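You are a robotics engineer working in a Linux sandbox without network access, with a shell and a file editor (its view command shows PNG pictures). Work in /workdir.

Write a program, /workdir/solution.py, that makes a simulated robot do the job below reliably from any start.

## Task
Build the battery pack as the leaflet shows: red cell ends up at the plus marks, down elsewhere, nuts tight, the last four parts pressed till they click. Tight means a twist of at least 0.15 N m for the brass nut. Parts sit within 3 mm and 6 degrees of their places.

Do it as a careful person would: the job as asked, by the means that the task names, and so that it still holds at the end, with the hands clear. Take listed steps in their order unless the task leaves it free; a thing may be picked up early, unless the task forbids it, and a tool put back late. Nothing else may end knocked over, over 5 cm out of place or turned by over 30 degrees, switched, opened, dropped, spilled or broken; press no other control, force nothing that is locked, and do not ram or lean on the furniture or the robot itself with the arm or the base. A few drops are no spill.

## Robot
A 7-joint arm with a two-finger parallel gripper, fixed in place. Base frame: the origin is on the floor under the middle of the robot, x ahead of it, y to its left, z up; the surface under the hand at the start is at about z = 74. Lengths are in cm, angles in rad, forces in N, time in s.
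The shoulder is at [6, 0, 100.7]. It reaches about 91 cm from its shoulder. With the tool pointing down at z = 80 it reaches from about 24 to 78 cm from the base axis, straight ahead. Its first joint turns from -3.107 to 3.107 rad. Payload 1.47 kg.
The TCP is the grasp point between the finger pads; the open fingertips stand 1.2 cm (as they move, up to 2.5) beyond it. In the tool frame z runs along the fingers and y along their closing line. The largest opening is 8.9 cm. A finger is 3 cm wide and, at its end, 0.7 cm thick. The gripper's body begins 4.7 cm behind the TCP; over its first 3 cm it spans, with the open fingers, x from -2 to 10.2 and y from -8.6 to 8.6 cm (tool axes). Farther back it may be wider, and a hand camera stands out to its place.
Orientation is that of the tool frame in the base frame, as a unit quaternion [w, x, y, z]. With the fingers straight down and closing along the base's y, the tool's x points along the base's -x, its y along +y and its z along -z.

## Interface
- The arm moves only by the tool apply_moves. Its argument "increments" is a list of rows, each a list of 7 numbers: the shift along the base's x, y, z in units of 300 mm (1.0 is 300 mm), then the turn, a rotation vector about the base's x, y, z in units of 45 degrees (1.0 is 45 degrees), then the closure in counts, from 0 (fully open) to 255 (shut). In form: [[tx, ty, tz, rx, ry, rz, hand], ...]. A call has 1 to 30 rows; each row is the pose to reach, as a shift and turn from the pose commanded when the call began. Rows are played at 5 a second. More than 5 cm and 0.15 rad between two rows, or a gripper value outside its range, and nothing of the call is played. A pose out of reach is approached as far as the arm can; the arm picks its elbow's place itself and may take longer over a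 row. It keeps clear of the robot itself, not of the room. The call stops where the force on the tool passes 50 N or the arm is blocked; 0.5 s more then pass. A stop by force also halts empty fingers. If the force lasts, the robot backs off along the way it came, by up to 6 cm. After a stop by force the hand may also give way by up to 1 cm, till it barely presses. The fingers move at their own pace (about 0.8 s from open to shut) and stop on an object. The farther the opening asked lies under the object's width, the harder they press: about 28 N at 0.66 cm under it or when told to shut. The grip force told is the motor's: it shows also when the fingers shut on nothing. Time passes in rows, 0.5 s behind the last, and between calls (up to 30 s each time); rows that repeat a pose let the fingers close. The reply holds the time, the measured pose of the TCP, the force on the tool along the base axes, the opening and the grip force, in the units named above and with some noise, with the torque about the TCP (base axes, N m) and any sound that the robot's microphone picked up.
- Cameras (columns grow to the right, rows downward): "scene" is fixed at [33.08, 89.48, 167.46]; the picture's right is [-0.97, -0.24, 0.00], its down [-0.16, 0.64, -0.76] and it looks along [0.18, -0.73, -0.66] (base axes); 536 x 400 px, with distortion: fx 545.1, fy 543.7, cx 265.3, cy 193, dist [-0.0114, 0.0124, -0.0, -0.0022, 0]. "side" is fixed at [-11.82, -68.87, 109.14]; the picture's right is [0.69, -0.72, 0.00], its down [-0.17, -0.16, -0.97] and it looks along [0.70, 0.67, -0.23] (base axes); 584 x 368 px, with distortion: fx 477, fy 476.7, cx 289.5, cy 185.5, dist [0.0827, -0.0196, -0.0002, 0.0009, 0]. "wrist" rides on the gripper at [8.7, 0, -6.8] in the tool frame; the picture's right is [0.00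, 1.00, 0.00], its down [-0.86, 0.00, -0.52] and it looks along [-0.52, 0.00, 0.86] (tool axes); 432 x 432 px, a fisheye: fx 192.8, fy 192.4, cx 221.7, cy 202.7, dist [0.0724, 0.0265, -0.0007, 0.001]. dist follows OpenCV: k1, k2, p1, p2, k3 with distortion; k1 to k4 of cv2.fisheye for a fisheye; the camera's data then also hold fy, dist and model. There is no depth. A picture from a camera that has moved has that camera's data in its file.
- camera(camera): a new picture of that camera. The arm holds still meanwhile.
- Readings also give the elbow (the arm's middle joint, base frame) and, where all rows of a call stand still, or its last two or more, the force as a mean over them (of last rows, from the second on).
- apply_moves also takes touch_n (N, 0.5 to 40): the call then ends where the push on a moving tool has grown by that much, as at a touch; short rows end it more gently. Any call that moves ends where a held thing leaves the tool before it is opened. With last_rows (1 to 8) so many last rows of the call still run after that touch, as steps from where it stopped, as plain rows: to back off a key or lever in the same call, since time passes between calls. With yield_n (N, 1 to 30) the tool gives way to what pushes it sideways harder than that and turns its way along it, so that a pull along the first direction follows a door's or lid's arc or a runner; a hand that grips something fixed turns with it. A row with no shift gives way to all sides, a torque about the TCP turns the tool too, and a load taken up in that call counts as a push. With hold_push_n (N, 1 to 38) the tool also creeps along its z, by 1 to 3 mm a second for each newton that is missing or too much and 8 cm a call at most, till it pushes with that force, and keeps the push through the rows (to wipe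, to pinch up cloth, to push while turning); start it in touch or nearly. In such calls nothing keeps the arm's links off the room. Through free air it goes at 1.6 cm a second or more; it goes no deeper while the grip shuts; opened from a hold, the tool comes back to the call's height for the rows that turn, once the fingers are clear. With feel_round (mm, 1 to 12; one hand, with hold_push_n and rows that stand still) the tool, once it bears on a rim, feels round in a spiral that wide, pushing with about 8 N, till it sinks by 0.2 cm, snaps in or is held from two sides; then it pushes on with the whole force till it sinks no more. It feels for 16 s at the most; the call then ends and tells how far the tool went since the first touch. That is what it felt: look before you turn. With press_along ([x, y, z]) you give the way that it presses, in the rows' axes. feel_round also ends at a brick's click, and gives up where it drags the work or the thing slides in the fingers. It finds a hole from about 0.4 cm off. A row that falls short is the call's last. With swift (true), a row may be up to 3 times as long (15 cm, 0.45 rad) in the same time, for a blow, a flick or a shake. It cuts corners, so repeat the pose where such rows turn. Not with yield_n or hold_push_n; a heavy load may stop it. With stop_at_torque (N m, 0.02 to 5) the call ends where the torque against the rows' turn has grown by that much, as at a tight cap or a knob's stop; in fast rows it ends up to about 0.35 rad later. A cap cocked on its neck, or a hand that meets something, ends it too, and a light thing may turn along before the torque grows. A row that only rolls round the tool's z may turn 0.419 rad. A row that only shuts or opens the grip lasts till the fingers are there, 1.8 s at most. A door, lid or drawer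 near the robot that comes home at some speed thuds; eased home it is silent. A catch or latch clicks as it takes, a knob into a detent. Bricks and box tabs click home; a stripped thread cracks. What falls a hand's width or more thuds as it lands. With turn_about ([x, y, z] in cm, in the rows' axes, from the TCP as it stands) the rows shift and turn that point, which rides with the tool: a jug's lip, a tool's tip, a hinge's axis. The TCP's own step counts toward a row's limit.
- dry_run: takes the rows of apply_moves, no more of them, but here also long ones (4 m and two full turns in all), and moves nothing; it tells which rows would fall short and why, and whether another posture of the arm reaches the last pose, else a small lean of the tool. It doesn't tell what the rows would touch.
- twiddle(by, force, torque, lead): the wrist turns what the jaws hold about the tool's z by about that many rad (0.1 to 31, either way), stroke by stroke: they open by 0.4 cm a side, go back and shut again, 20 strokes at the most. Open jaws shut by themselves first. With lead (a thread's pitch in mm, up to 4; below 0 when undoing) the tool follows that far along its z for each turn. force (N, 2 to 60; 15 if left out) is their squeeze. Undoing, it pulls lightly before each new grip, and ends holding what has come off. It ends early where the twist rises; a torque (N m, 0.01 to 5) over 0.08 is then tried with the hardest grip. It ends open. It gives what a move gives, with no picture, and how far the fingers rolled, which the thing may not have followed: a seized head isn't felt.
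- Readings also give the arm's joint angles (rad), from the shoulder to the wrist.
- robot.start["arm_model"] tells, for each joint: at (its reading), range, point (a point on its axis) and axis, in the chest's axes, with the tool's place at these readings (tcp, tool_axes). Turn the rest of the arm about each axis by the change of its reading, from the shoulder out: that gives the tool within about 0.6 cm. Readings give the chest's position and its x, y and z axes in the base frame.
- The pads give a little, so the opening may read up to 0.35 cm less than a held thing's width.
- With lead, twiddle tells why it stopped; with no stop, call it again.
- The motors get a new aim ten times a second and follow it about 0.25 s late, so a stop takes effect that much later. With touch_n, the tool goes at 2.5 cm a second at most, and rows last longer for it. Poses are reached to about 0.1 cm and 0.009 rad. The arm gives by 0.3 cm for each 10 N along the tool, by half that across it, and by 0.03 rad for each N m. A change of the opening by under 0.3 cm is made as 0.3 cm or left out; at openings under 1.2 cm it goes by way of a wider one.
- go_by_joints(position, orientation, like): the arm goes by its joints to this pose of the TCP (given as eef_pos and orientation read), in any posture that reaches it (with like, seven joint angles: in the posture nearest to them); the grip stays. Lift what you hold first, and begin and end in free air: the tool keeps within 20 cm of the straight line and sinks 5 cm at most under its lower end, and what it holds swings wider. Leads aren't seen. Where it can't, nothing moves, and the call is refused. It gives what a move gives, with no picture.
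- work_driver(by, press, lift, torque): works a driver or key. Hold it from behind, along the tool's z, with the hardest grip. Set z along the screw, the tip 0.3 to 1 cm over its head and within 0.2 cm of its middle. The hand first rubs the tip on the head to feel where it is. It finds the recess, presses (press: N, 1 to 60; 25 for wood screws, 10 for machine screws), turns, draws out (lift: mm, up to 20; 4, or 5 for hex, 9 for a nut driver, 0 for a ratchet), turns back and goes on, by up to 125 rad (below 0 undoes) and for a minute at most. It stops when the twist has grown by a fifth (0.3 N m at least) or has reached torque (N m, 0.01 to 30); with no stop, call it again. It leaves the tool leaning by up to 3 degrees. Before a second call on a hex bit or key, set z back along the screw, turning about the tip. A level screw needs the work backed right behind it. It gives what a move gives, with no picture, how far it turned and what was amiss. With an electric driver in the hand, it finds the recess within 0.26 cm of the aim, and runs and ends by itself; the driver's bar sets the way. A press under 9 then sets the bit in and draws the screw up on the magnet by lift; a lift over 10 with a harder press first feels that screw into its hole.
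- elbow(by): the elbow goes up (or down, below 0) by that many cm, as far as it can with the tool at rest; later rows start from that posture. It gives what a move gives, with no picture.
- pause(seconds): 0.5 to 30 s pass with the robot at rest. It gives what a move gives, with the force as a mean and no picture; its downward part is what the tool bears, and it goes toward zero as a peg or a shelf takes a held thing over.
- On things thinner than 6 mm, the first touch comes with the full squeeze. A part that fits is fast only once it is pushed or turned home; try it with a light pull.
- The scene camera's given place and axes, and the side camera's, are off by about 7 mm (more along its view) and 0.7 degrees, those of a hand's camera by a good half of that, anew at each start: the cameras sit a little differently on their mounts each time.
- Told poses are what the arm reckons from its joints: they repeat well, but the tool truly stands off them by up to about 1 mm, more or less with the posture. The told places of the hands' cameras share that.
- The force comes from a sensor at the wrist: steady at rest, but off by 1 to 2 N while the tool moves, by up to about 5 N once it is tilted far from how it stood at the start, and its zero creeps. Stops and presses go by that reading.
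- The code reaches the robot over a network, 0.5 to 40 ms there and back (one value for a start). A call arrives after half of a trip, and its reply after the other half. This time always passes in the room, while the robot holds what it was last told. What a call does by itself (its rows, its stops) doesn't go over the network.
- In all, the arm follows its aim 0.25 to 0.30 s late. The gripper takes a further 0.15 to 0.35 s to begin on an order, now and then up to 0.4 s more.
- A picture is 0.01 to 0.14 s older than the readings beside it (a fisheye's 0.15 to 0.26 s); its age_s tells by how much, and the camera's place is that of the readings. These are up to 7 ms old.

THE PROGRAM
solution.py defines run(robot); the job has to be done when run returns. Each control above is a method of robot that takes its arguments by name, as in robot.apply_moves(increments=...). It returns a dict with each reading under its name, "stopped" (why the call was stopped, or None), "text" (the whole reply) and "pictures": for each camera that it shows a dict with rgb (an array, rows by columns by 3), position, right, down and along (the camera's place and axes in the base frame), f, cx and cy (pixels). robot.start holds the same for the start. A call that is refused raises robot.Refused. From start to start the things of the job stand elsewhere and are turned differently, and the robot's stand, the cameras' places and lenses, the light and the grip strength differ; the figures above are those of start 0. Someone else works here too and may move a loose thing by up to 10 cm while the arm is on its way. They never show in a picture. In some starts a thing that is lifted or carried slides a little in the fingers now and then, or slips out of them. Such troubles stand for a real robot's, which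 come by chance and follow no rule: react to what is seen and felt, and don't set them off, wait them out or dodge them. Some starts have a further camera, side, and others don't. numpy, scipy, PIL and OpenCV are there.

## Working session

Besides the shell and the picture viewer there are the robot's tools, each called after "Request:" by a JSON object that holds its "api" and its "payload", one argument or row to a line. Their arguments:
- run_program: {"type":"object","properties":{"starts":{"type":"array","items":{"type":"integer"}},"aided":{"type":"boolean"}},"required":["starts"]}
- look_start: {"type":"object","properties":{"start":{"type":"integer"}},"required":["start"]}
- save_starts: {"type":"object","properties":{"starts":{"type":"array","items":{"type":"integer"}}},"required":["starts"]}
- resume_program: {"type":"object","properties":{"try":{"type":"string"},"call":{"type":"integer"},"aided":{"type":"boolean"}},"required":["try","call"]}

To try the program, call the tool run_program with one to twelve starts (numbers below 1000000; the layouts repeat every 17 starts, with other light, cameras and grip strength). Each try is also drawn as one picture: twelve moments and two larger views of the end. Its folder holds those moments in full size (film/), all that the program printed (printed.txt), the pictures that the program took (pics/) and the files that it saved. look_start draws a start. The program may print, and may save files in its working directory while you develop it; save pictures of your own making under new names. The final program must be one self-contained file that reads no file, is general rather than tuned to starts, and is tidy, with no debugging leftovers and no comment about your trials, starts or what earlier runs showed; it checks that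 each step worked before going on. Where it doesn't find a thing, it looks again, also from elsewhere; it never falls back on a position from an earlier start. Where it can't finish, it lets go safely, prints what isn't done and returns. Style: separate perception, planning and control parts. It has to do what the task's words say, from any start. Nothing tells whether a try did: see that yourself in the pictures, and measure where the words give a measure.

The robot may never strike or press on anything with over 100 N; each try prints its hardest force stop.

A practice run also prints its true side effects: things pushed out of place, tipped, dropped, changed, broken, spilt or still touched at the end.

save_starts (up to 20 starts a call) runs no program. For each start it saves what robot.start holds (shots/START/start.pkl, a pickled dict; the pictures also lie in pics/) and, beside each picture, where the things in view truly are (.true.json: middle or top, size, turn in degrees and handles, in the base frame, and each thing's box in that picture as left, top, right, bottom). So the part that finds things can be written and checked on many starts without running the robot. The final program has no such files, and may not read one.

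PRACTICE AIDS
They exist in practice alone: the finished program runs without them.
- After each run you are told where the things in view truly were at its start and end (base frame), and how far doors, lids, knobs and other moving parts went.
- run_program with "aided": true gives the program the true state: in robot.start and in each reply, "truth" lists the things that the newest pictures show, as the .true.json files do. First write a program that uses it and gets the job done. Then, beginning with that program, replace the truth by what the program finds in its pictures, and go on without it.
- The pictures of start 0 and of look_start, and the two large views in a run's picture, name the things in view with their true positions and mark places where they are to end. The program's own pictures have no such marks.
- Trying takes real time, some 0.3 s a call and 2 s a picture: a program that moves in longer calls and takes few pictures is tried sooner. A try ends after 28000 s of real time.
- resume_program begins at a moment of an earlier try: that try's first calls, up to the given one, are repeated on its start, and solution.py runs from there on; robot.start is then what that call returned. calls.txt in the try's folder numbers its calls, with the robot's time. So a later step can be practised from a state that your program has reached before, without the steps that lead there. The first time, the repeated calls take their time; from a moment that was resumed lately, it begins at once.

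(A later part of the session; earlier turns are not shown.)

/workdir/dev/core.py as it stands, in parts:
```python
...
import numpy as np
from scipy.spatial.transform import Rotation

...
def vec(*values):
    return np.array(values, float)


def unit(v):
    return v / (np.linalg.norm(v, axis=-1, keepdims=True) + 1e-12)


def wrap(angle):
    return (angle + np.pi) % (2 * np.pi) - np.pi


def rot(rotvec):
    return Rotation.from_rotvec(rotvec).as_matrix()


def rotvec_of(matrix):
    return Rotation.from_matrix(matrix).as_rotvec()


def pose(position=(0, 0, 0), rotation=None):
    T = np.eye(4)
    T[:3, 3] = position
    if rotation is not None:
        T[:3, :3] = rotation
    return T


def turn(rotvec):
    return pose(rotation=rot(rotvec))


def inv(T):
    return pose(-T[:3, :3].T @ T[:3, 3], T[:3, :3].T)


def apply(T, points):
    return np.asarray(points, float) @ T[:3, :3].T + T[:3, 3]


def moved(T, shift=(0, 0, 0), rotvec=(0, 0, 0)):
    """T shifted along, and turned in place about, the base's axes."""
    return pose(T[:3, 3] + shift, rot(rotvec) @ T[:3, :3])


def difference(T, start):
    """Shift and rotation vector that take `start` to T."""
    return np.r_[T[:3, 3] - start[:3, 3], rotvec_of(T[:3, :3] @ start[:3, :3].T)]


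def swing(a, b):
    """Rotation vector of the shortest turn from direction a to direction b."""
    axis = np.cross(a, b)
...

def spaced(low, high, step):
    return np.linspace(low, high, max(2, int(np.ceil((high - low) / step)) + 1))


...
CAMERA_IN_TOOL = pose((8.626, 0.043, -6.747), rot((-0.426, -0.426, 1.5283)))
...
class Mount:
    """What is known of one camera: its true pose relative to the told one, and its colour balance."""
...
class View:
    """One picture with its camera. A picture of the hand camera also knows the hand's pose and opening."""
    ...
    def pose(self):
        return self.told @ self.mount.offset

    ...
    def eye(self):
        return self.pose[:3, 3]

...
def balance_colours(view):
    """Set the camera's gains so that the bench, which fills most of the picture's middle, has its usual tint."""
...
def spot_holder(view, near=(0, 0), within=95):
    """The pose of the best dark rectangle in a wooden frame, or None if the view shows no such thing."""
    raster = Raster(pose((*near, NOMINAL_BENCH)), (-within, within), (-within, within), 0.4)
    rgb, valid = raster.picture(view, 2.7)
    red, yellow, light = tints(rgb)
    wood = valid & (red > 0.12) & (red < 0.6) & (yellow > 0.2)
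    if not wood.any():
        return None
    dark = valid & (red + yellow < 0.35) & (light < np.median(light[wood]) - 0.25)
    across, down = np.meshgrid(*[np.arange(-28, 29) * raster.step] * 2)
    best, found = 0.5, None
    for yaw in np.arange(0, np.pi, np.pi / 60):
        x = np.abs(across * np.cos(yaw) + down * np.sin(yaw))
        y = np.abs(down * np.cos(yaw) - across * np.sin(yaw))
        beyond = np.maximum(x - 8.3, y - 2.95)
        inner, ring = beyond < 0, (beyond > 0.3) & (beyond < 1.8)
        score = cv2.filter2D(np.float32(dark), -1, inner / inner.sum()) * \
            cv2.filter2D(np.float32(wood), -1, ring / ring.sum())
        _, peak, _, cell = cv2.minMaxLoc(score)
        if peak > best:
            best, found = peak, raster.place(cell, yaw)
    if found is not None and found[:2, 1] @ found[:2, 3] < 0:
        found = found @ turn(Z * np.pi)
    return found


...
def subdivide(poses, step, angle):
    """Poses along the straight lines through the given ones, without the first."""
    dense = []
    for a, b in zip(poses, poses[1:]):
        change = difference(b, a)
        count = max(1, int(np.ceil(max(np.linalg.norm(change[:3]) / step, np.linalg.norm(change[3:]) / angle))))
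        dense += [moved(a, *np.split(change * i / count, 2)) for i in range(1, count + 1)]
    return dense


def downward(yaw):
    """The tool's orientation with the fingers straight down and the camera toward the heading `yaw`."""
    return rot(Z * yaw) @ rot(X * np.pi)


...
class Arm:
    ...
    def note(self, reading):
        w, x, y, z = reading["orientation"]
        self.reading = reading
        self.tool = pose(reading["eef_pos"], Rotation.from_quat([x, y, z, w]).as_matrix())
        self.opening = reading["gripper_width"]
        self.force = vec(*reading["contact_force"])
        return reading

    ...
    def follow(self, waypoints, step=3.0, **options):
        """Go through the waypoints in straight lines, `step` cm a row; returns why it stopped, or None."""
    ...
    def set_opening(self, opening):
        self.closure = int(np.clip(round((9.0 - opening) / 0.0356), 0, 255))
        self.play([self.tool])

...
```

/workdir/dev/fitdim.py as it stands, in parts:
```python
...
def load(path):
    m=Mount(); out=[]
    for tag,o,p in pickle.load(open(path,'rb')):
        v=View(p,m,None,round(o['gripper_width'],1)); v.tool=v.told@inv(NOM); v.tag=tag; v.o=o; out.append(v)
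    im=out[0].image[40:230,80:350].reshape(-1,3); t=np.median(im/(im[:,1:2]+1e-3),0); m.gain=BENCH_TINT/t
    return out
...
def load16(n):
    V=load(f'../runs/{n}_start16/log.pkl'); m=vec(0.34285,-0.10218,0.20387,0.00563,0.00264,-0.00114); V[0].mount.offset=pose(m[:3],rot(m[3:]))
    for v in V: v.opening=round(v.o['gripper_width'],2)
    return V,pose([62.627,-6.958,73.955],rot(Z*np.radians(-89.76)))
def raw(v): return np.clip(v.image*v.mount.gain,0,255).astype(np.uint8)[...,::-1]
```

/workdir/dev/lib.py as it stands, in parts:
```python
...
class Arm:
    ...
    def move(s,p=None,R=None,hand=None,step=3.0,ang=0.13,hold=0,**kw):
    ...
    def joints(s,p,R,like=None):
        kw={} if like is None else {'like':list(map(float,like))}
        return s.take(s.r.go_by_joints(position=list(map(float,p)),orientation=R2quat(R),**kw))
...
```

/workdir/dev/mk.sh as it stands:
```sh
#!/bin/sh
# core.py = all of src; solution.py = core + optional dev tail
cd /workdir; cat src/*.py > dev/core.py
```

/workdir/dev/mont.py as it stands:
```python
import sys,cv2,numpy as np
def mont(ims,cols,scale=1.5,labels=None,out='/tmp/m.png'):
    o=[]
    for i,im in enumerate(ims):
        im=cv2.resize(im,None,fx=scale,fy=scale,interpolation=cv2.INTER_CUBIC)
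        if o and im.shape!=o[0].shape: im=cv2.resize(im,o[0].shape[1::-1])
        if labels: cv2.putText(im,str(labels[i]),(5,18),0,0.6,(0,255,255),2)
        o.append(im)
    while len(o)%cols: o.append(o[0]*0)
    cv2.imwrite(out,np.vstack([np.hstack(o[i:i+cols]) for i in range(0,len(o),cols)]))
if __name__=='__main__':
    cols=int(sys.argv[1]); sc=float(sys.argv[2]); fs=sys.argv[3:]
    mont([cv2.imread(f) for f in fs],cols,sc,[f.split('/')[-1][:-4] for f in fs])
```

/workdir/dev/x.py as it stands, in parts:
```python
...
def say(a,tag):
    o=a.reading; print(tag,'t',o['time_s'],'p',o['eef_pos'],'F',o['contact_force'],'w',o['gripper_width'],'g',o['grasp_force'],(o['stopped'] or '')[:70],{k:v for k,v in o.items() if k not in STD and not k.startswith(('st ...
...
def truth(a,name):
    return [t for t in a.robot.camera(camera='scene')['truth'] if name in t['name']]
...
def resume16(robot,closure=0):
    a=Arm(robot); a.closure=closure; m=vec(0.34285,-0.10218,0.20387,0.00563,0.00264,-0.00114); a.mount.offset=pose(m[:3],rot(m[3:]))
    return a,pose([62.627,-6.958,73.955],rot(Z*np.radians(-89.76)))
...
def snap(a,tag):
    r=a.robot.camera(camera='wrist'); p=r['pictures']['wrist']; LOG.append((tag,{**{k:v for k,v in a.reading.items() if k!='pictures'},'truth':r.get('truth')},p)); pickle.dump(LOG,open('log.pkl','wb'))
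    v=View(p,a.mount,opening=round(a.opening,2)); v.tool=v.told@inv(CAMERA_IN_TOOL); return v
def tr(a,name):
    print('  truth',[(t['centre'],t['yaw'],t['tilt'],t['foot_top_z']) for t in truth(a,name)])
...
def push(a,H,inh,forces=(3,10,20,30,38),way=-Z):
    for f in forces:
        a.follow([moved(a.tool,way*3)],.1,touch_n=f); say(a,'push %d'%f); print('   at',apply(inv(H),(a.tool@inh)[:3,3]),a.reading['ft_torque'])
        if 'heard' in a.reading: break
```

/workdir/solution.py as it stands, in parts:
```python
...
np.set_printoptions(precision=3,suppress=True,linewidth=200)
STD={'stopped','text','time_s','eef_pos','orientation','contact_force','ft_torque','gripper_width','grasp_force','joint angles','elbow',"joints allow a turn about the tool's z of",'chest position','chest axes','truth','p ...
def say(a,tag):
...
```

Request:
{"api": "resume_program", "payload": {
  "try": "017_start16",
  "call": 397,
  "aided": true
}}

```text
start 16: the program ran to its end; ended at 961 s after 63 calls; force stops 0; side effects: none; picture: runs/018_start16/film.png
truly, at the start (base frame, cm): battery cell middle [36.2, 3.8, 77.2], turned 73.0 degrees; battery cell middle [61.7, 12.3, 77.8], turned 90.0 degrees; battery cell middle [65.6, 8.7, 77.2], turned 124.0 degrees; battery cell middle [61.7, 16.7, 77.8], turned 90.0 degrees; battery cell middle [70.5, 16.7, 77.8], turned 90.0 degrees; battery cell middle [71.9, 6.3, 77.2], turned -144.0 degrees; battery cell middle [74.9, 16.7, 77.8], turned 90.0 degrees; battery cell middle [45.9, 12.5, 77.2], turned -115.0 degrees; battery cell middle [70.5, 12.3, 77.8], turned 90.0 degrees; battery cell middle [63.6, 28.0, 77.2], turned -95.0 degrees; contact plate middle [49.3, -25.6, 74.8], turned -99.0 degrees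; brass nut middle [69.4, -1.3, 74.7], turned 151.0 degrees; brass nut middle [75.8, -2.7, 74.7], turned -84.0 degrees; circuit board middle [68.7, -36.3, 75.8], turned 73.0 degrees; pack case middle [59.7, -38.5, 77.0], turned 91.0 degrees; blade fuse middle [45.2, -11.5, 74.4], turned 113.0 degrees
truly, at the end (base frame, cm): battery cell middle [63.9, -2.3, 78.5], turned 108.0 degrees; battery cell middle [61.3, -2.3, 78.5], turned -117.0 degrees; battery cell middle [61.3, -4.6, 78.5], turned 90.0 degrees; battery cell middle [61.4, -7.0, 78.5], turned -117.0 degrees; battery cell middle [61.3, -9.3, 78.5], turned 90.0 degrees; battery cell middle [61.4, -11.7, 78.5], turned -112.0 degrees; contact plate middle [62.7, -7.0, 82.6], turned -90.0 degrees; brass nut middle [62.6, -0.3, 83.1], turned 114.0 degrees; brass nut middle [62.7, -13.5, 83.1], turned -63.0 degrees; circuit board middle [62.7, -7.0, 83.3], turned 90.0 degrees; pack case middle [62.7, -6.9, 81.0], turned -90.0 degrees; blade fuse middle [62.7, -2.0, 87.0], turned 90.0 degrees; terminal guard middle [62.7, -8.1, 85.5], turned 90.0 degrees; cell holder middle [62.7, -6.9, 79.2], turned -90.0 degrees; slotted block middle [74.6, -10.0, 74.8], turned -90.0 degrees; drilled block middle [66.1, 14.5, 75.2], turned -90.0 degrees
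8 0.083 8.7  ] [-0.03, -0.16, -0.01]
  truth [([62.7, -8.1, 85.5], 90.0, 0, [84.6, 86.4])]
Fit(pose=array([[ -0.391,   0.   ,   0.92 ,  43.656],
       [  0.92 ,   0.   ,   0.391, -12.123],
       [ -0.   ,   1.   ,  -0.   ,  74.395],
       [  0.   ,   0.   ,   0.   ,   1.   ]]), score=0.8910111089074142, count=149)
Fit(pose=array([[ -0.389,   0.   ,  -0.921,  46.707],
       [  0.921,   0.   ,  -0.389, -10.809],
       [ -0.   ,  -1.   ,  -0.   ,  74.399],
       [  0.   ,   0.   ,   0.   ,   1.   ]]), score=0.15666889673976858, count=152)
[[  0.76    0.391  -0.52   45.917]
 [  0.323  -0.92   -0.221 -11.163]
 [ -0.565   0.     -0.825  76.956]
 [  0.      0.      0.      1.   ]]
down t 929.1 p [45.88, -11.17, 76.98] F [0.4, 0.0, 0.7] w 4.21 g 0.0  
[-0.201, 0.527, 0.086, 1.943, -0.344, 1.23, -0.311]
grip t 931.0 p [45.88, -11.17, 77.0] F [0.4, 0.1, 0.7] w 2.93 g 27.8  {'mean force': [0.37, 0.06, 0.75]}
[[ 0.562  0.005  0.827 60.049]
 [ 0.005 -1.     0.003 -1.87 ]
 [ 0.827  0.002 -0.562 88.251]
 [ 0.     0.     0.     1.   ]]
over t 937.3 p [60.08, -1.89, 89.35] F [-0.9, 0.0, -0.6] w 2.93 g 28.5  
[0.719, 0.403, -0.92, 2.569, -0.457, -0.761, 0.518]
  truth [([62.6, -1.9, 88.6], 90.0, 0, [86.9, 90.2])]
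push 3 t 940.9 p [60.09, -1.88, 88.21] F [-0.8, -0.2, 0.5] w 2.93 g 27.6 stopped in row 15: the force on the tool changed by as much as was ask 
   at [-4.998  0.045  9.964] [-0.02, -0.22, -0.01]
push 10 t 943.3 p [60.04, -1.92, 87.86] F [-1.0, 0.0, -2.3] w 2.93 g 27.6 stopped in row 10: the force on the tool changed by as much as was ask 
   at [-4.949 -0.     9.619] [-0.02, -0.2, 0.06]
push 20 t 946.8 p [60.07, -1.92, 87.83] F [-2.0, 0.2, 0.4] w 2.93 g 27.9 stopped in row 15: the force on the tool changed by as much as was ask 
   at [-4.947  0.053  9.615] [-0.02, -0.19, 0.01]
push 30 t 951.2 p [60.02, -1.95, 87.74] F [-3.9, -0.3, 1.3] w 2.87 g 28.4 stopped in row 19: the force on the tool changed by as much as was ask 
   at [-4.921  0.066  9.596] [-0.05, -0.19, 0.01]
push 38 t 956.5 p [60.05, -1.96, 87.6] F [-4.7, 0.1, 3.2] w 2.87 g 28.1 stopped in row 24: the force on the tool changed by as much as was ask 
   at [-4.915  0.211  9.597] [-0.07, -0.23, 0.03]
  truth [([62.6, -2.0, 87.1], 90.0, 5, [85.3, 88.8])]
push 5 t 958.1 p [59.95, -1.95, 87.54] F [-4.2, 0.1, 1.3] w 2.87 g 28.4 stopped in row 5: the force on the tool changed by as much as was aske 
   at [-4.932  0.126  9.558] [-0.03, -0.15, -0.03]
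  truth [([62.7, -2.0, 87.0], 90.0, 1, [85.3, 88.7])]
```

```bash
cd /workdir && head -22 runs/018_start16/printed.txt | cut -c1-1100 | sed 's/stopped in row.*was ask//'; tail -1 runs/018_start16/calls.txt; cd dev; python - <<'E'
from fitdim import *
V,H=load16('018')
V=[V[i] for i in (1,4,6,7,8,9,13,14,15,16)]
mont([raw(v)[90:330,100:340] for v in V],5,1.5,[v.tag for v in V])
E
```

```text
[{'name': 'terminal guard', 'centre': [51.6, 5.1, 74.9], 'size': [4.1, 3.1, 1.8], 'yaw': 125.0, 'tilt': 0, 'foot_top_z': [74.0, 75.7]}] [{'name': 'slotted block', 'centre': [74.6, -10.0, 74.8], 'size': [4.8, 4.0, 1.7], 'yaw': -90.0, 'tilt': 0, 'foot_top_z': [74.0, 75.7]}, {'name': 'drilled block', 'centre': [66.1, 14.5, 75.2], 'size': [9.0, 22.4, 2.4], 'yaw': -90.0, 'tilt': 0, 'foot_top_z': [74.0, 76.4]}] [] [{'name': 'blade fuse', 'centre': [45.2, -11.5, 74.4], 'size': [2.9, 0.9, 3.4], 'yaw': 113.0, 'tilt': 90, 'foot_top_z': [74.0, 74.9]}]
[-0.083  0.033  1.876] 0.7178653586747742
[51.668  5.121 74.032] -54.58656911759749 0.977406707123679
grip t 883.1 p [51.54, 5.05, 76.7] F [-0.4, 0.3, -1.0] w 3.07 g 27.9  {'mean force': [-0.32, 0.25, -0.94]}
push 3 t 892.0 p [62.66, -8.11, 87.46] F [0.2, 0.2, -0.4] w 3.07 g 28.2  
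   at [1.22  0.072 8.909] [-0.06, -0.01, 0.0]
push 10 t 894.2 p [62.68, -8.11, 87.46] F [-0.5, 0.3, -0.2] w 3.07 g 28.0 e 
   at [1.22  0.092 8.909] [-0.05, -0.02, -0.01]
push 20 t 897.4 p [62.67, -8.1, 87.46] F [-0.9, 0.1, 1.0] w 3.07 g 28.5  
   at [1.218 0.09  8.909] [-0.03, 0.03, 0.0]
push 30 t 902.0 p [62.68, -8.13, 87.46] F [-1.2, -0.2, 2.2] w 3.07 g 28.3  
   at [1.252 0.104 8.909] [-0.01, 0.03, 0.01]
push 38 t 907.7 p [62.66, -8.15, 87.26] F [-2.5, -0.2, 0.6] w 3.07 g 28.0  {'heard': 'snap'}
   at [1.264 0.099 8.71 ] [-0.02, -0.12, -0.01]
  truth [([62.7, -8.1, 85.5], 90.0, 0, [84.6, 86.4])]
push 5 t 909.2 p [62.64, -8.15, 87.25] F [-0.9, -0.2, -0.4] w 3.07 g 27.6 e 
   at [1.268 0.083 8.7  ] [-0.03, -0.16, -0.01]
  truth [([62.7, -8.1, 85.5], 90.0, 0, [84.6, 86.4])]
Fit(pose=array([[ -0.391,   0.   ,   0.92 ,  43.656],
       [  0.92 ,   0.   ,   0.391, -12.123],
       [ -0.   ,   1.   ,  -0.   ,  74.395],
       [  0.   ,   0.   ,   0.   ,   1.   ]]), score=0.8910111089074142, count=149)
460 960.9 s camera
```

View /tmp/m.png

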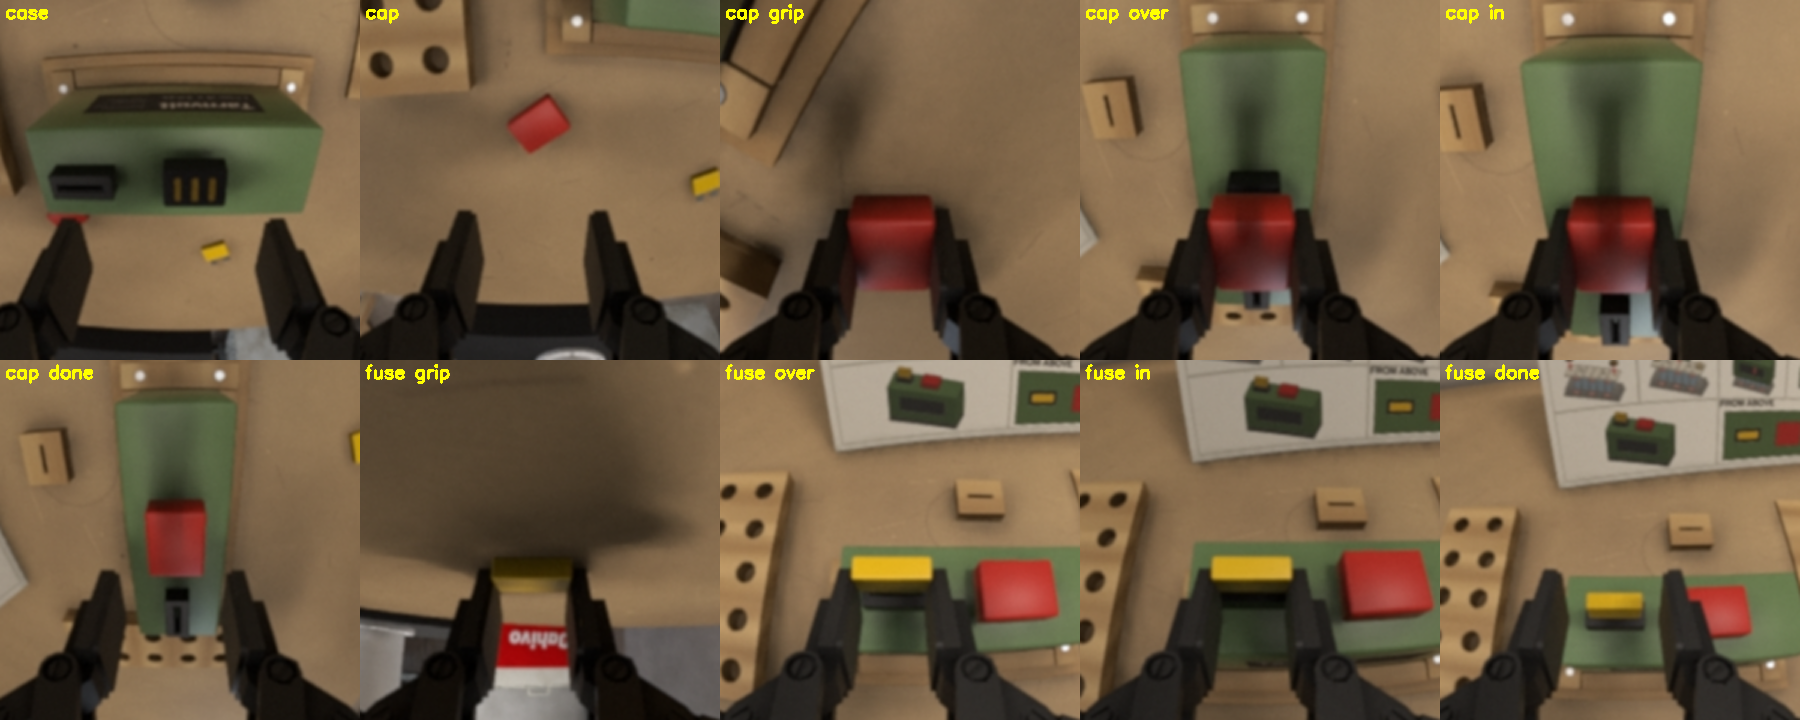

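```bash
cd /workdir && cat > dev/e13.py <<'E'
def run(robot):
    a,H=resume16(robot,140); C=H@pose((-.06,.05,1.9))
    T=pose(apply(C,(-5,0,13.2+2.43)),downward(0)); a.follow([moved(T,Z*4)]); a.set_opening(0); print(a.reading['joint angles']); snap(a,'a'); a.follow([T]); inh=inv(a.tool)@C@pose((-5,0,13.2-3.35))
    push(a,C,inh); tr(a,'fuse'); push(a,C,inh,(30,)); tr(a,'fuse'); a.follow([moved(T,Z*4)]); a.set_opening(6)
    for yaw in (-2,0,2): a.follow([pose(a.tool[:3,3],downward(yaw))]); snap(a,'fuse')
E
cat dev/core.py dev/x.py dev/e13.py > solution.py
```

```text
(no output)
```

Request:
{"api": "resume_program", "payload": {
  "try": "018_start16",
  "call": 460,
  "aided": true
}}

```text
start 16: the program ran to its end; ended at 1005 s after 20 calls; force stops 0; side effects: none; picture: runs/019_start16/film.png
truly, at the start (base frame, cm): battery cell middle [36.2, 3.8, 77.2], turned 73.0 degrees; battery cell middle [61.7, 12.3, 77.8], turned 90.0 degrees; battery cell middle [65.6, 8.7, 77.2], turned 124.0 degrees; battery cell middle [61.7, 16.7, 77.8], turned 90.0 degrees; battery cell middle [70.5, 16.7, 77.8], turned 90.0 degrees; battery cell middle [71.9, 6.3, 77.2], turned -144.0 degrees; battery cell middle [74.9, 16.7, 77.8], turned 90.0 degrees; battery cell middle [45.9, 12.5, 77.2], turned -115.0 degrees; battery cell middle [70.5, 12.3, 77.8], turned 90.0 degrees; battery cell middle [63.6, 28.0, 77.2], turned -95.0 degrees; contact plate middle [49.3, -25.6, 74.8], turned -99.0 degrees; brass nut middle [69.4, -1.3, 74.7], turned 151.0 degrees; brass nut middle [75.8, -2.7, 74.7], turned -84.0 degrees; circuit board middle [68.7, -36.3, 75.8], turned 73.0 degrees; pack case middle [59.7, -38.5, 77.0], turned 91.0 degrees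; blade fuse middle [45.2, -11.5, 74.4], turned 113.0 degrees
truly, at the end (base frame, cm): pack case middle [62.7, -6.9, 81.0], turned -90.0 degrees; blade fuse middle [62.6, -1.9, 87.0], turned 90.0 degrees; terminal guard middle [62.7, -8.1, 85.5], turned 90.0 degrees; cell holder middle [62.7, -6.9, 79.2], turned -90.0 degrees; slotted block middle [74.6, -10.0, 74.8], turned -90.0 degrees; drilled block middle [66.1, 14.5, 75.2], turned -90.0 degrees; battery pack leaflet middle [94.1, -13.5, 87.3], turned -81.0 degrees; ribbed rest middle [72.1, -31.0, 74.8], turned -90.0 degrees
[-0.73, 0.475, 0.862, 1.625, -0.375, 1.22, 0.209]
push 3 t 968.9 p [62.7, -1.92, 91.17] F [-0.3, 0.4, 0.0] w 0.0 g 22.8 stopped in row 7: the force on the tool changed by as much as was aske 
   at [-5.04  0.09  9.45] [-0.07, -0.04, 0.0]
push 10 t 971.2 p [62.71, -1.9, 91.1] F [-0.2, 0.5, -0.1] w 0.0 g 22.5 stopped in row 9: the force on the tool changed by as much as was aske 
   at [-5.059  0.147  9.381] [-0.02, -0.04, 0.0]
push 20 t 975.0 p [63.01, -1.81, 91.02] F [-0.6, -0.3, 1.6] w 0.0 g 22.5 stopped in row 16: the force on the tool changed by as much as was ask 
   at [-5.113  0.483  9.301] [-0.03, -0.02, -0.01]
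push 30 t 980.2 p [63.46, -1.73, 91.09] F [-0.7, 0.0, 3.2] w 0.0 g 21.7 stopped in row 23: the force on the tool changed by as much as was ask 
   at [-5.168  1.026  9.374] [-0.06, 0.05, -0.01]
push 38 t 986.2 p [64.11, -1.63, 91.12] F [-0.8, 0.0, 4.6] w 0.0 g 22.2 stopped in row 28: the force on the tool changed by as much as was ask 
   at [-5.23   1.747  9.407] [-0.06, 0.04, 0.02]
  truth [([62.8, -1.9, 86.9], 90.0, 4, [85.2, 88.7])]
push 30 t 991.5 p [64.53, -1.55, 91.09] F [-1.2, 0.2, 2.9] w 0.0 g 21.4 stopped in row 24: the force on the tool changed by as much as was ask 
   at [-5.286  2.238  9.381] [-0.09, -0.04, 0.01]
  truth [([62.9, -1.9, 86.9], 90.0, 9, [85.2, 88.7])]
```

```bash
cd /workdir && cat > dev/e13.py <<'E'
def run(robot):
    a,H=resume16(robot,140); C=H@pose((-.06,.05,1.9))
    T=pose(apply(C,(-5,0,13.2+2.43)),downward(0)); a.follow([moved(T,Z*4)]); a.set_opening(0); print(a.reading['joint angles']); snap(a,'a'); a.follow([T]); inh=inv(a.tool)@C@pose((-5,0,13.2-3.35))
    push(a,C,inh,(3,)); tr(a,'fuse'); T0=a.tool
    for f in (10,20,30,38):
        a.note(robot.apply_moves(increments=[[0,0,0,0,0,0,255]]*10,hold_push_n=f)); say(a,'hold'); print(difference(a.tool,T0),a.reading['ft_torque']); tr(a,'fuse')
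    a.note(robot.pause(seconds=1)); say(a,'pause')
    for i in range(4):
        a.note(robot.apply_moves(increments=[[0,0,.5/30,0,0,0,255]])); say(a,'up'); print(difference(a.tool,T0))
    tr(a,'fuse'); print(truth(a,'leaflet'),truth(a,'rest'))
E
cat dev/core.py dev/x.py dev/e13.py > solution.py
```

```text
(no output)
```

Request:
{"api": "resume_program", "payload": {
  "try": "018_start16",
  "call": 460,
  "aided": true
}}

```text
start 16: the program ran to its end; ended at 984 s after 22 calls; force stops 0; side effects: pack fuse is still touched; picture: runs/020_start16/film.png
truly, at the start (base frame, cm): battery cell middle [36.2, 3.8, 77.2], turned 73.0 degrees; battery cell middle [61.7, 12.3, 77.8], turned 90.0 degrees; battery cell middle [65.6, 8.7, 77.2], turned 124.0 degrees; battery cell middle [61.7, 16.7, 77.8], turned 90.0 degrees; battery cell middle [70.5, 16.7, 77.8], turned 90.0 degrees; battery cell middle [71.9, 6.3, 77.2], turned -144.0 degrees; battery cell middle [74.9, 16.7, 77.8], turned 90.0 degrees; battery cell middle [45.9, 12.5, 77.2], turned -115.0 degrees; battery cell middle [70.5, 12.3, 77.8], turned 90.0 degrees; battery cell middle [63.6, 28.0, 77.2], turned -95.0 degrees; contact plate middle [49.3, -25.6, 74.8], turned -99.0 degrees; brass nut middle [69.4, -1.3, 74.7], turned 151.0 degrees; brass nut middle [75.8, -2.7, 74.7], turned -84.0 degrees; circuit board middle [68.7, -36.3, 75.8], turned 73.0 degrees; pack case middle [59.7, -38.5, 77.0], turned 91.0 degrees; blade fuse middle [45.2, -11.5, 74.4], turned 113.0 degrees
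truly, at the end (base frame, cm): pack case middle [62.7, -6.9, 81.0], turned -90.0 degrees; blade fuse middle [62.7, -1.9, 86.8], turned 90.0 degrees; terminal guard middle [62.7, -8.1, 85.5], turned 90.0 degrees; cell holder middle [62.7, -6.9, 79.2], turned -90.0 degrees; slotted block middle [74.6, -10.0, 74.8], turned -90.0 degrees; drilled block middle [66.1, 14.5, 75.2], turned -90.0 degrees; battery pack leaflet middle [94.1, -13.5, 87.3], turned -81.0 degrees; ribbed rest middle [72.1, -31.0, 74.8], turned -90.0 degrees
[-0.73, 0.475, 0.862, 1.625, -0.375, 1.22, 0.209]
push 3 t 968.9 p [62.67, -1.92, 91.16] F [-0.1, 0.4, 0.0] w 0.0 g 22.8 stopped in row 7: the force on the tool changed by as much as was aske 
   at [-5.04  0.06  9.44] [-0.07, -0.02, 0.0]
  truth [([62.7, -2.0, 87.0], 90.0, 1, [85.3, 88.7])]
hold t 971.5 p [62.81, -1.87, 91.09] F [-1.1, -0.1, 9.8] w 0.0 g 22.3  {'mean force': [-1.02, 0.02, 8.8]}
[ 0.14   0.05  -0.07  -0.002 -0.008 -0.   ] [0.02, 0.06, 0.0]
  truth [([62.8, -1.9, 87.0], 90.0, 4, [85.3, 88.7])]
hold t 974.0 p [63.03, -1.85, 91.0] F [-1.6, 1.1, 19.5] w 0.0 g 21.8  {'mean force': [-1.89, 0.57, 18.41]}
[ 0.36   0.07  -0.16  -0.004 -0.018  0.002] [-0.1, 0.03, -0.02]
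  truth [([62.9, -1.9, 86.9], 90.0, 8, [85.1, 88.6])]
hold t 976.6 p [63.12, -1.84, 90.95] F [-6.0, 0.2, 30.6] w 0.0 g 22.3  {'mean force': [-4.66, -0.08, 28.99]}
[ 0.45   0.08  -0.21  -0.006 -0.022  0.002] [-0.07, 0.17, -0.02]
  truth [([62.9, -1.9, 86.8], 90.0, 10, [85.1, 88.6])]
hold t 979.2 p [63.19, -1.82, 90.93] F [-8.1, -0.8, 38.2] w 0.0 g 22.1  {'mean force': [-7.95, -0.8, 37.23]}
[ 0.52   0.1   -0.23  -0.008 -0.022  0.002] [-0.11, 0.23, 0.02]
  truth [([62.9, -1.9, 86.8], 90.0, 11, [85.1, 88.6])]
pause t 980.7 p [63.18, -1.82, 90.93] F [-6.5, -0.2, 36.4] w 0.0 g 21.9  {'mean force': [-7.33, -0.53, 37.33]}
up t 981.5 p [63.14, -1.82, 90.94] F [-4.1, 0.1, 30.4] w 0.0 g 22.4  
[ 0.47   0.1   -0.22  -0.006 -0.022  0.002]
up t 982.2 p [63.05, -1.81, 90.98] F [-2.8, 0.0, 23.0] w 0.0 g 21.8  
[ 0.38   0.11  -0.18  -0.004 -0.02   0.002]
up t 983.0 p [62.89, -1.83, 90.96] F [-2.0, 0.8, 16.0] w 0.0 g 21.7  
[ 0.22   0.09  -0.2   -0.002 -0.012  0.002]
up t 983.7 p [62.82, -1.83, 90.96] F [-1.8, 0.5, 8.7] w 0.0 g 22.3  
[ 0.15   0.09  -0.2   -0.002 -0.01  -0.   ]
  truth [([62.7, -1.9, 86.8], 90.0, 3, [85.1, 88.6])]
[{'name': 'battery pack leaflet', 'centre': [94.1, -13.5, 87.3], 'size': [42.0, 19.3, 26.5], 'yaw': -81.0, 'tilt': 0, 'foot_top_z': [74.0, 100.5]}] [{'name': 'ribbed rest', 'centre': [72.1, -31.0, 74.8], 'size': [17.0, 15.0, 1.6], 'yaw': -90.0, 'tilt': 0, 'foot_top_z': [74.0, 75.6]}]
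```

```bash
cd /workdir && cat > dev/e13.py <<'E'
def run(robot):
    a,H=resume16(robot,140); C=H@pose((-.06,.05,1.9))
    T=pose(apply(C,(-5,0,13.2+2.43)),downward(0)); a.follow([moved(T,Z*4)]); a.set_opening(0); a.follow([T]); rest=a.force; inh=inv(a.tool)@C@pose((-5,0,13.2-3.35))
    push(a,C,inh,(3,)); lean=np.zeros(6); total=np.zeros(6)
    for i in range(12):
        off=difference(T,a.tool); off[2]=0; load=a.force-rest; off[:2]+=.02*load[:2]
        if load[2]>38 or 'heard' in a.reading: break
        step=off+lean; step[2]=-.35; lean+=.5*off*(i>0); total+=step
        a.note(robot.apply_moves(increments=[[*(step[:3]/30).tolist(),*(step[3:]/(np.pi/4)).tolist(),255]])); print(total,difference(a.tool,T),a.force,a.reading.get('heard'),[(t['centre'],t['tilt']) for t in truth(a,'fuse')])
    a.note(robot.apply_moves(increments=[[*(-total[:3]*k/30).tolist(),*(-total[3:]*k/(np.pi/4)).tolist(),255] for k in (.25,.5,.75,1)])); say(a,'back'); print(difference(a.tool,T))
    tr(a,'fuse'); a.follow([moved(T,Z*4)]); a.set_opening(6)
    for yaw in (-2,0,2): a.follow([pose(a.tool[:3,3],downward(yaw))]); snap(a,'fuse')
E
cat dev/core.py dev/x.py dev/e13.py > solution.py
```

```text
(no output)
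```

Request:
{"api": "resume_program", "payload": {
  "try": "018_start16",
  "call": 460,
  "aided": true
}}

```text
start 16: the program ran to its end; ended at 990 s after 28 calls; force stops 0; side effects: none; picture: runs/021_start16/film.png
truly, at the start (base frame, cm): battery cell middle [36.2, 3.8, 77.2], turned 73.0 degrees; battery cell middle [61.7, 12.3, 77.8], turned 90.0 degrees; battery cell middle [65.6, 8.7, 77.2], turned 124.0 degrees; battery cell middle [61.7, 16.7, 77.8], turned 90.0 degrees; battery cell middle [70.5, 16.7, 77.8], turned 90.0 degrees; battery cell middle [71.9, 6.3, 77.2], turned -144.0 degrees; battery cell middle [74.9, 16.7, 77.8], turned 90.0 degrees; battery cell middle [45.9, 12.5, 77.2], turned -115.0 degrees; battery cell middle [70.5, 12.3, 77.8], turned 90.0 degrees; battery cell middle [63.6, 28.0, 77.2], turned -95.0 degrees; contact plate middle [49.3, -25.6, 74.8], turned -99.0 degrees; brass nut middle [69.4, -1.3, 74.7], turned 151.0 degrees; brass nut middle [75.8, -2.7, 74.7], turned -84.0 degrees; circuit board middle [68.7, -36.3, 75.8], turned 73.0 degrees; pack case middle [59.7, -38.5, 77.0], turned 91.0 degrees; blade fuse middle [45.2, -11.5, 74.4], turned 113.0 degrees
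truly, at the end (base frame, cm): pack case middle [62.7, -6.9, 81.0], turned -90.0 degrees; blade fuse middle [62.6, -2.0, 86.4], turned 90.0 degrees; terminal guard middle [62.7, -8.1, 85.5], turned 90.0 degrees; cell holder middle [62.7, -6.9, 79.2], turned -90.0 degrees; slotted block middle [74.6, -10.0, 74.8], turned -90.0 degrees; drilled block middle [66.1, 14.5, 75.2], turned -90.0 degrees; battery pack leaflet middle [94.1, -13.5, 87.3], turned -81.0 degrees; ribbed rest middle [72.1, -31.0, 74.8], turned -90.0 degrees
push 3 t 969.0 p [62.67, -1.91, 91.19] F [-0.2, 0.2, 0.1] w 0.0 g 22.9 stopped in row 7: the force on the tool changed by as much as was aske 
   at [-5.022  0.     9.51 ] [-0.02, -0.02, 0.01]
[-0.022  0.022 -0.35   0.004  0.006 -0.   ] [ 0.044 -0.012 -0.315  0.002 -0.002  0.   ] [-0.7  0.3  3.8] None [([62.7, -1.9, 87.0], 3)]
[-0.084  0.046 -0.7    0.002  0.008 -0.   ] [ 0.104  0.008 -0.385  0.    -0.006  0.   ] [-1.1  0.2  9. ] None [([62.7, -1.9, 87.0], 3)]
[-0.246  0.061 -1.05   0.001  0.015 -0.   ] [-0.016  0.048 -0.455 -0.002  0.002 -0.   ] [-1.8  0.2 12.8] None [([62.7, -1.9, 86.9], 1)]
[-0.366  0.036 -1.4    0.002  0.017 -0.   ] [-0.046  0.068 -0.505 -0.002 -0.004  0.   ] [-1.5  0.4 16.9] None [([62.7, -1.9, 86.9], 1)]
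[-0.463 -0.024 -1.75   0.004  0.024 -0.   ] [-0.046  0.038 -0.575  0.     0.004 -0.   ] [-0.3  0.3 20.4] None [([62.7, -1.9, 86.8], 1)]
[-0.529 -0.082 -2.1    0.005  0.025 -0.   ] [-0.036  0.008 -0.625  0.     0.     0.   ] [-1.5  0.9 24.4] None [([62.7, -1.9, 86.8], 1)]
[-0.612 -0.112 -2.45   0.006  0.028 -0.   ] [-0.076 -0.012 -1.015  0.     0.     0.   ] [-1.9  0.5 25.5] snap [([62.7, -2.0, 86.4], 0)]
back t 975.8 p [62.66, -1.91, 91.13] F [-0.2, 0.1, -0.3] w 0.0 g 22.9  
[ 0.004 -0.012 -0.355 -0.006 -0.004  0.   ]
  truth [([62.6, -2.0, 86.4], 90.0, 0, [84.7, 88.1])]
```

```bash
cd /workdir
python - <<'E'
import re
s=open('/workdir/src/00_head.py').read()
a=s.index('def rot(rotvec)'); b=s.index('def spaced')
s=s[:a]+'''def rot(rotvec):
    rotvec = np.array(rotvec, float)
    return Rotation.from_rotvec(rotvec.reshape(-1, 3)).as_matrix().reshape(*rotvec.shape, 3)


def rotvec_of(matrix):
    return Rotation.from_matrix(matrix).as_rotvec()


def about(axis, angles):
    """Rotation matrices about an axis, one for each angle."""
    return rot(np.multiply.outer(angles, axis))


def pose(position=(0, 0, 0), rotation=np.eye(3)):
    T = np.zeros(np.broadcast_shapes(np.shape(position)[:-1], rotation.shape[:-2]) + (4, 4))
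    T[..., :3, :3], T[..., :3, 3], T[..., 3, 3] = rotation, position, 1
    return T


def turn(axis, angles):
    return pose(rotation=about(axis, angles))


def apply(T, points):
    """Points moved by a pose, or by each pose of a stack."""
    if T.ndim == 2:
        return np.asarray(points, float) @ T[:3, :3].T + T[:3, 3]
    return points @ T[..., :3, :3].swapaxes(-1, -2) + T[..., None, :3, 3]


def moved(T, shift=(0, 0, 0), rotvec=(0, 0, 0)):
    """T shifted along, and turned in place about, the base's axes."""
    return pose(T[..., :3, 3] + shift, rot(rotvec) @ T[..., :3, :3])


def difference(T, start):
    """Shift and rotation vector that take `start` to T."""
    return np.r_[T[:3, 3] - start[:3, 3], rotvec_of(T[:3, :3] @ start[:3, :3].T)]


def apart(T, other):
    """The distance and the angle between two poses."""
    return norm(difference(T, other).reshape(2, 3), axis=1)


def angle_between(a, b):
    return np.arctan2(norm(np.cross(a, b), axis=-1), (a * b).sum(-1))


def swing(a, b):
    """Rotation vector of the shortest turn from direction a to direction b."""
    return unit(np.cross(a, b)) * angle_between(a, b)[..., None]


def heading(v):
    return np.arctan2(v[..., 1], v[..., 0])


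'''+s[b:]
s=s.replace('np.linalg.norm','norm').replace('from scipy.spatial','from numpy.linalg import inv, norm\nfrom scipy.spatial')
open('/workdir/src/00_head.py','w').write(s)
for f in ('20_vision','30_find'):
    s=open(f'/workdir/src/{f}.py').read().replace('np.linalg.norm','norm').replace('turn(Z * np.pi)','turn(Z, np.pi)')
    open(f'/workdir/src/{f}.py','w').write(s)
E
cat > src/40_plan.py <<'E'


# ======================================================================================================
# Planning: where the arm can go
# ======================================================================================================


def downward(yaw):
    """The tool's orientation with the fingers straight down and the camera toward the heading `yaw`."""
    return about(Z, yaw) @ about(X, np.pi)


def subdivide(poses, step, angle):
    """Poses along the straight lines through the given ones, without the first."""
    dense = []
    for a, b in zip(poses, poses[1:]):
        change, count = difference(b, a), max(1, int(np.ceil((apart(b, a) / (step, angle)).max())))
        dense += [moved(a, *np.split(change * i / count, 2)) for i in range(1, count + 1)]
    return dense


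class Reach:
    """The arm's reach, and tool poses as stances: bearing, radius, height, side lean, outward lean, spin.

    The spin is that of the last joint, reversed. Ways are straight lines between stances, so they never
    cross the joint's end, where the camera would point at the robot.
    """

    def __init__(self, start):
        model = start["arm_model"]
        shoulder, elbow, wrist = np.array(model["point"])[[1, 3, 5]]
        self.shoulder = shoulder @ np.array(start["chest axes"]) + start["chest position"]
        self.length = norm(elbow - shoulder) + norm(wrist - elbow)
        offset = np.array(model["tool_axes"]) @ (wrist - model["tcp"])
        self.wrist_back, self.wrist_aside = -offset[2], norm(offset[:2])

    def bearing(self, points):
        return heading(points - self.shoulder)

    def radius(self, points):
        return norm((points - self.shoulder)[..., :2], axis=-1)

    def stance(self, T):
        position = T[..., :3, 3]
        local = about(Z, -self.bearing(position)) @ T[..., :3, :3]
        lean = swing(-Z, local[..., 2])
        spin = heading((rot(-lean) @ local)[..., 0])
        return np.stack([self.bearing(position), self.radius(position), position[..., 2],
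                         lean[..., 0], -lean[..., 1], spin], -1)

    def tool(self, bearing, radius, height, side=0.0, lean=0.0, spin=0.0):
        foot = pose(self.shoulder * (1, 1, 0), about(Z, bearing))
        return foot @ pose((radius, 0, height), rot((side, -lean, 0)) @ downward(spin))

    def flange(self, T):
        """The point of the tool's axis that lies level with the wrist."""
        return T[..., :3, 3] - self.wrist_back * T[..., :3, 2]

    def spare(self, T):
        """By how much the arm could stretch farther."""
        out = self.flange(T) - self.shoulder
        along, across = (out * T[..., :3, 2]).sum(-1), norm(np.cross(out, T[..., :3, 2]), axis=-1)
        return self.length - np.hypot(along, across - self.wrist_aside)

    def effort(self, T):
        """How awkward poses are for the arm; infinite for those that it should not try."""
        _, radius, _, side, lean, spin = np.moveaxis(self.stance(T), -1, 0)
        tilt, wound, spare = np.hypot(side, lean), np.abs(spin) + np.abs(side), self.spare(T)
        cost = 1.5 * tilt ** 2 + side ** 2 + 0.015 * wound ** 3 + 0.2 * np.maximum(3 - spare, 0)
        return np.where((tilt < 1.06) & (wound < 2.6) & (spare > 0.7) & (spare < 44) & (radius > 22), cost, np.inf)

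    def way(self, start, last_joint, goal):
        """Poses from the start, where the last joint has the given angle, to the goal."""
        a, b = self.stance(start), self.stance(goal)
        a[5] = wrap(a[5] + last_joint) - last_joint
        count = int(np.ceil(max(abs(b[0] - a[0]) / 0.25, norm(b[3:] - a[3:]) / 0.5, 1)))
        return [self.tool(*stance) for stance in np.linspace(a, b, count + 1)]
E
cat > src/50_arm.py <<'E'


# ======================================================================================================
# Control: the arm
# ======================================================================================================


class Trouble(Exception):
    """A step did not go as planned."""


class Arm:
    """Moves to absolute poses and keeps the newest readings."""

    def __init__(self, robot):
        self.robot = robot
        self.mount = Mount()
        self.closure = 0
        self.clicks = 0
        self.note(robot.start)

    def note(self, reading):
        w, x, y, z = reading["orientation"]
        self.tool = pose(reading["eef_pos"], Rotation.from_quat([x, y, z, w]).as_matrix())
        self.opening = reading["gripper_width"]
        self.force = vec(*reading["contact_force"])
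        self.joints = vec(*reading["joint angles"])
        self.clicks += any(sound in str(reading.get("heard")) for sound in ("snap", "click"))
        return reading

    def call(self, control, **arguments):
        try:
            return self.note(getattr(self.robot, control)(**arguments))
        except self.robot.Refused as refusal:
            raise Trouble(f"{control} was refused: {refusal}") from refusal

    def play(self, changes, **options):
        """One call with rows of shift and turn; returns why it stopped, or None."""
        rows = [[*(c[:3] / 30).tolist(), *(c[3:] / (np.pi / 4)).tolist(), self.closure] for c in changes]
        return self.call("apply_moves", increments=rows, **options)["stopped"]

    def follow(self, waypoints, step=3.0, **options):
        """Go through the waypoints in straight lines, `step` cm a row; returns whether a touch ended that."""
        poses = subdivide([self.tool, *waypoints], step, 0.13)
        while poses:
            rows = subdivide([self.tool, *poses[:25]], 4.5, 0.145)
            stopped = self.play([difference(T, self.tool) for T in rows], **options)
            if stopped and "as much as was asked" in stopped:
                return True
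            if stopped or (apart(rows[-1], self.tool) > (0.7, 0.05)).any():
                raise Trouble(stopped or "the arm fell short of its aim")
            poses = poses[25:]
        return False

    def feel_to(self, T, step=0.1):
        """Go slowly toward a pose; returns whether something was touched on the way."""
        return self.follow([T], step, touch_n=4)

    def settle(self, T):
        """Take out the small error that is left after a move."""
        for _ in range(3):
            if (apart(T, self.tool) < (0.055, 0.006)).all():
                return
            self.follow([T])

    def set_opening(self, opening):
        closure = int(np.clip(round((9.0 - opening) / 0.0356), 0, 255)) if opening else 255
        if closure != self.closure:
            self.closure = closure
            self.play([np.zeros(6)])

    def press(self, line, limit=42):
        """Push straight down from a touch till something clicks or the force reaches the limit, and ease off.

        Under load the arm gives sideways too, so each step steers the tool back onto the pose `line`.
        """
        clicks, rest = self.clicks, self.force
        drift, total = np.zeros(6), np.zeros(6)
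        for count in range(16):
            load = self.force - rest
            if self.clicks > clicks or norm(load) > limit - 1.5:
                break
            error = (difference(line, self.tool) + np.r_[0.02 * load, 0, 0, 0]) * (1, 1, 0, 1, 1, 1)
            step = error + drift - np.r_[Z * min(0.35, 0.05 * (limit - norm(load))), 0, 0, 0]
            drift, total = drift + 0.5 * error * (count > 0), total + step
            if self.play([step]):
                return
        self.play([-total * share for share in (0.25, 0.5, 0.75, 1)])

    def picture(self, camera):
        return self.robot.camera(camera=camera)["pictures"][camera]

    def look(self):
        view = View(self.picture("wrist"), self.mount, opening=round(self.opening, 2))
        view.tool = view.told @ inv(CAMERA_IN_TOOL)
        return view
E
cat > dev/e14.py <<'E'
import pickle
def run(robot):
    a=Arm(robot); R=Reach(robot.start); log=[]
    def snap(tag):
        p=a.picture('wrist'); log.append((tag,{'gripper_width':a.opening,'joints':a.joints},p))
    def go(T): a.follow(R.way(a.tool,a.joints[6],T)[1:],4)
    v=View(robot.start['pictures']['scene'],Mount()); balance_colours(v); H=spot_holder(v); b=R.bearing(H[:3,3])
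    a.follow([moved(a.tool,Z*max(0,105-a.tool[2,3]))]); go(R.tool(b,45,105)); print(a.joints); a.call('elbow',by=20); print(a.joints)
    for spin,tilt,z in [(0,0,98),(2.3,.3,91),(.8,.3,90),(-.8,0,90),(-2.3,.3,90)]:
        Q=downward(b+spin)@rot(Y*tilt); look=Q@vec(-.35,0,.93); off=Q@vec(8.6,0,-6.75); C=H[:3,3]+Z*3
        go(pose(C-look*(z+off[2]-C[2])/-look[2]-off,Q)); snap('cal')
    print(a.joints); a.follow([moved(a.tool,Z*8)])
    for r,lean,angs in [(42,0,np.linspace(-.8,.8,5)),(56,.3,np.linspace(.7,-.7,5)),(72,.35,np.linspace(-.55,.55,5))]:
        for an in angs:
            go(R.tool(b+an,r,104,lean=lean)); snap('survey')
        print(a.joints)
    pickle.dump(log,open('log.pkl','wb'))
E
sh dev/mk.sh; cat dev/core.py dev/e14.py > solution.py
```

```text
(no output)
```

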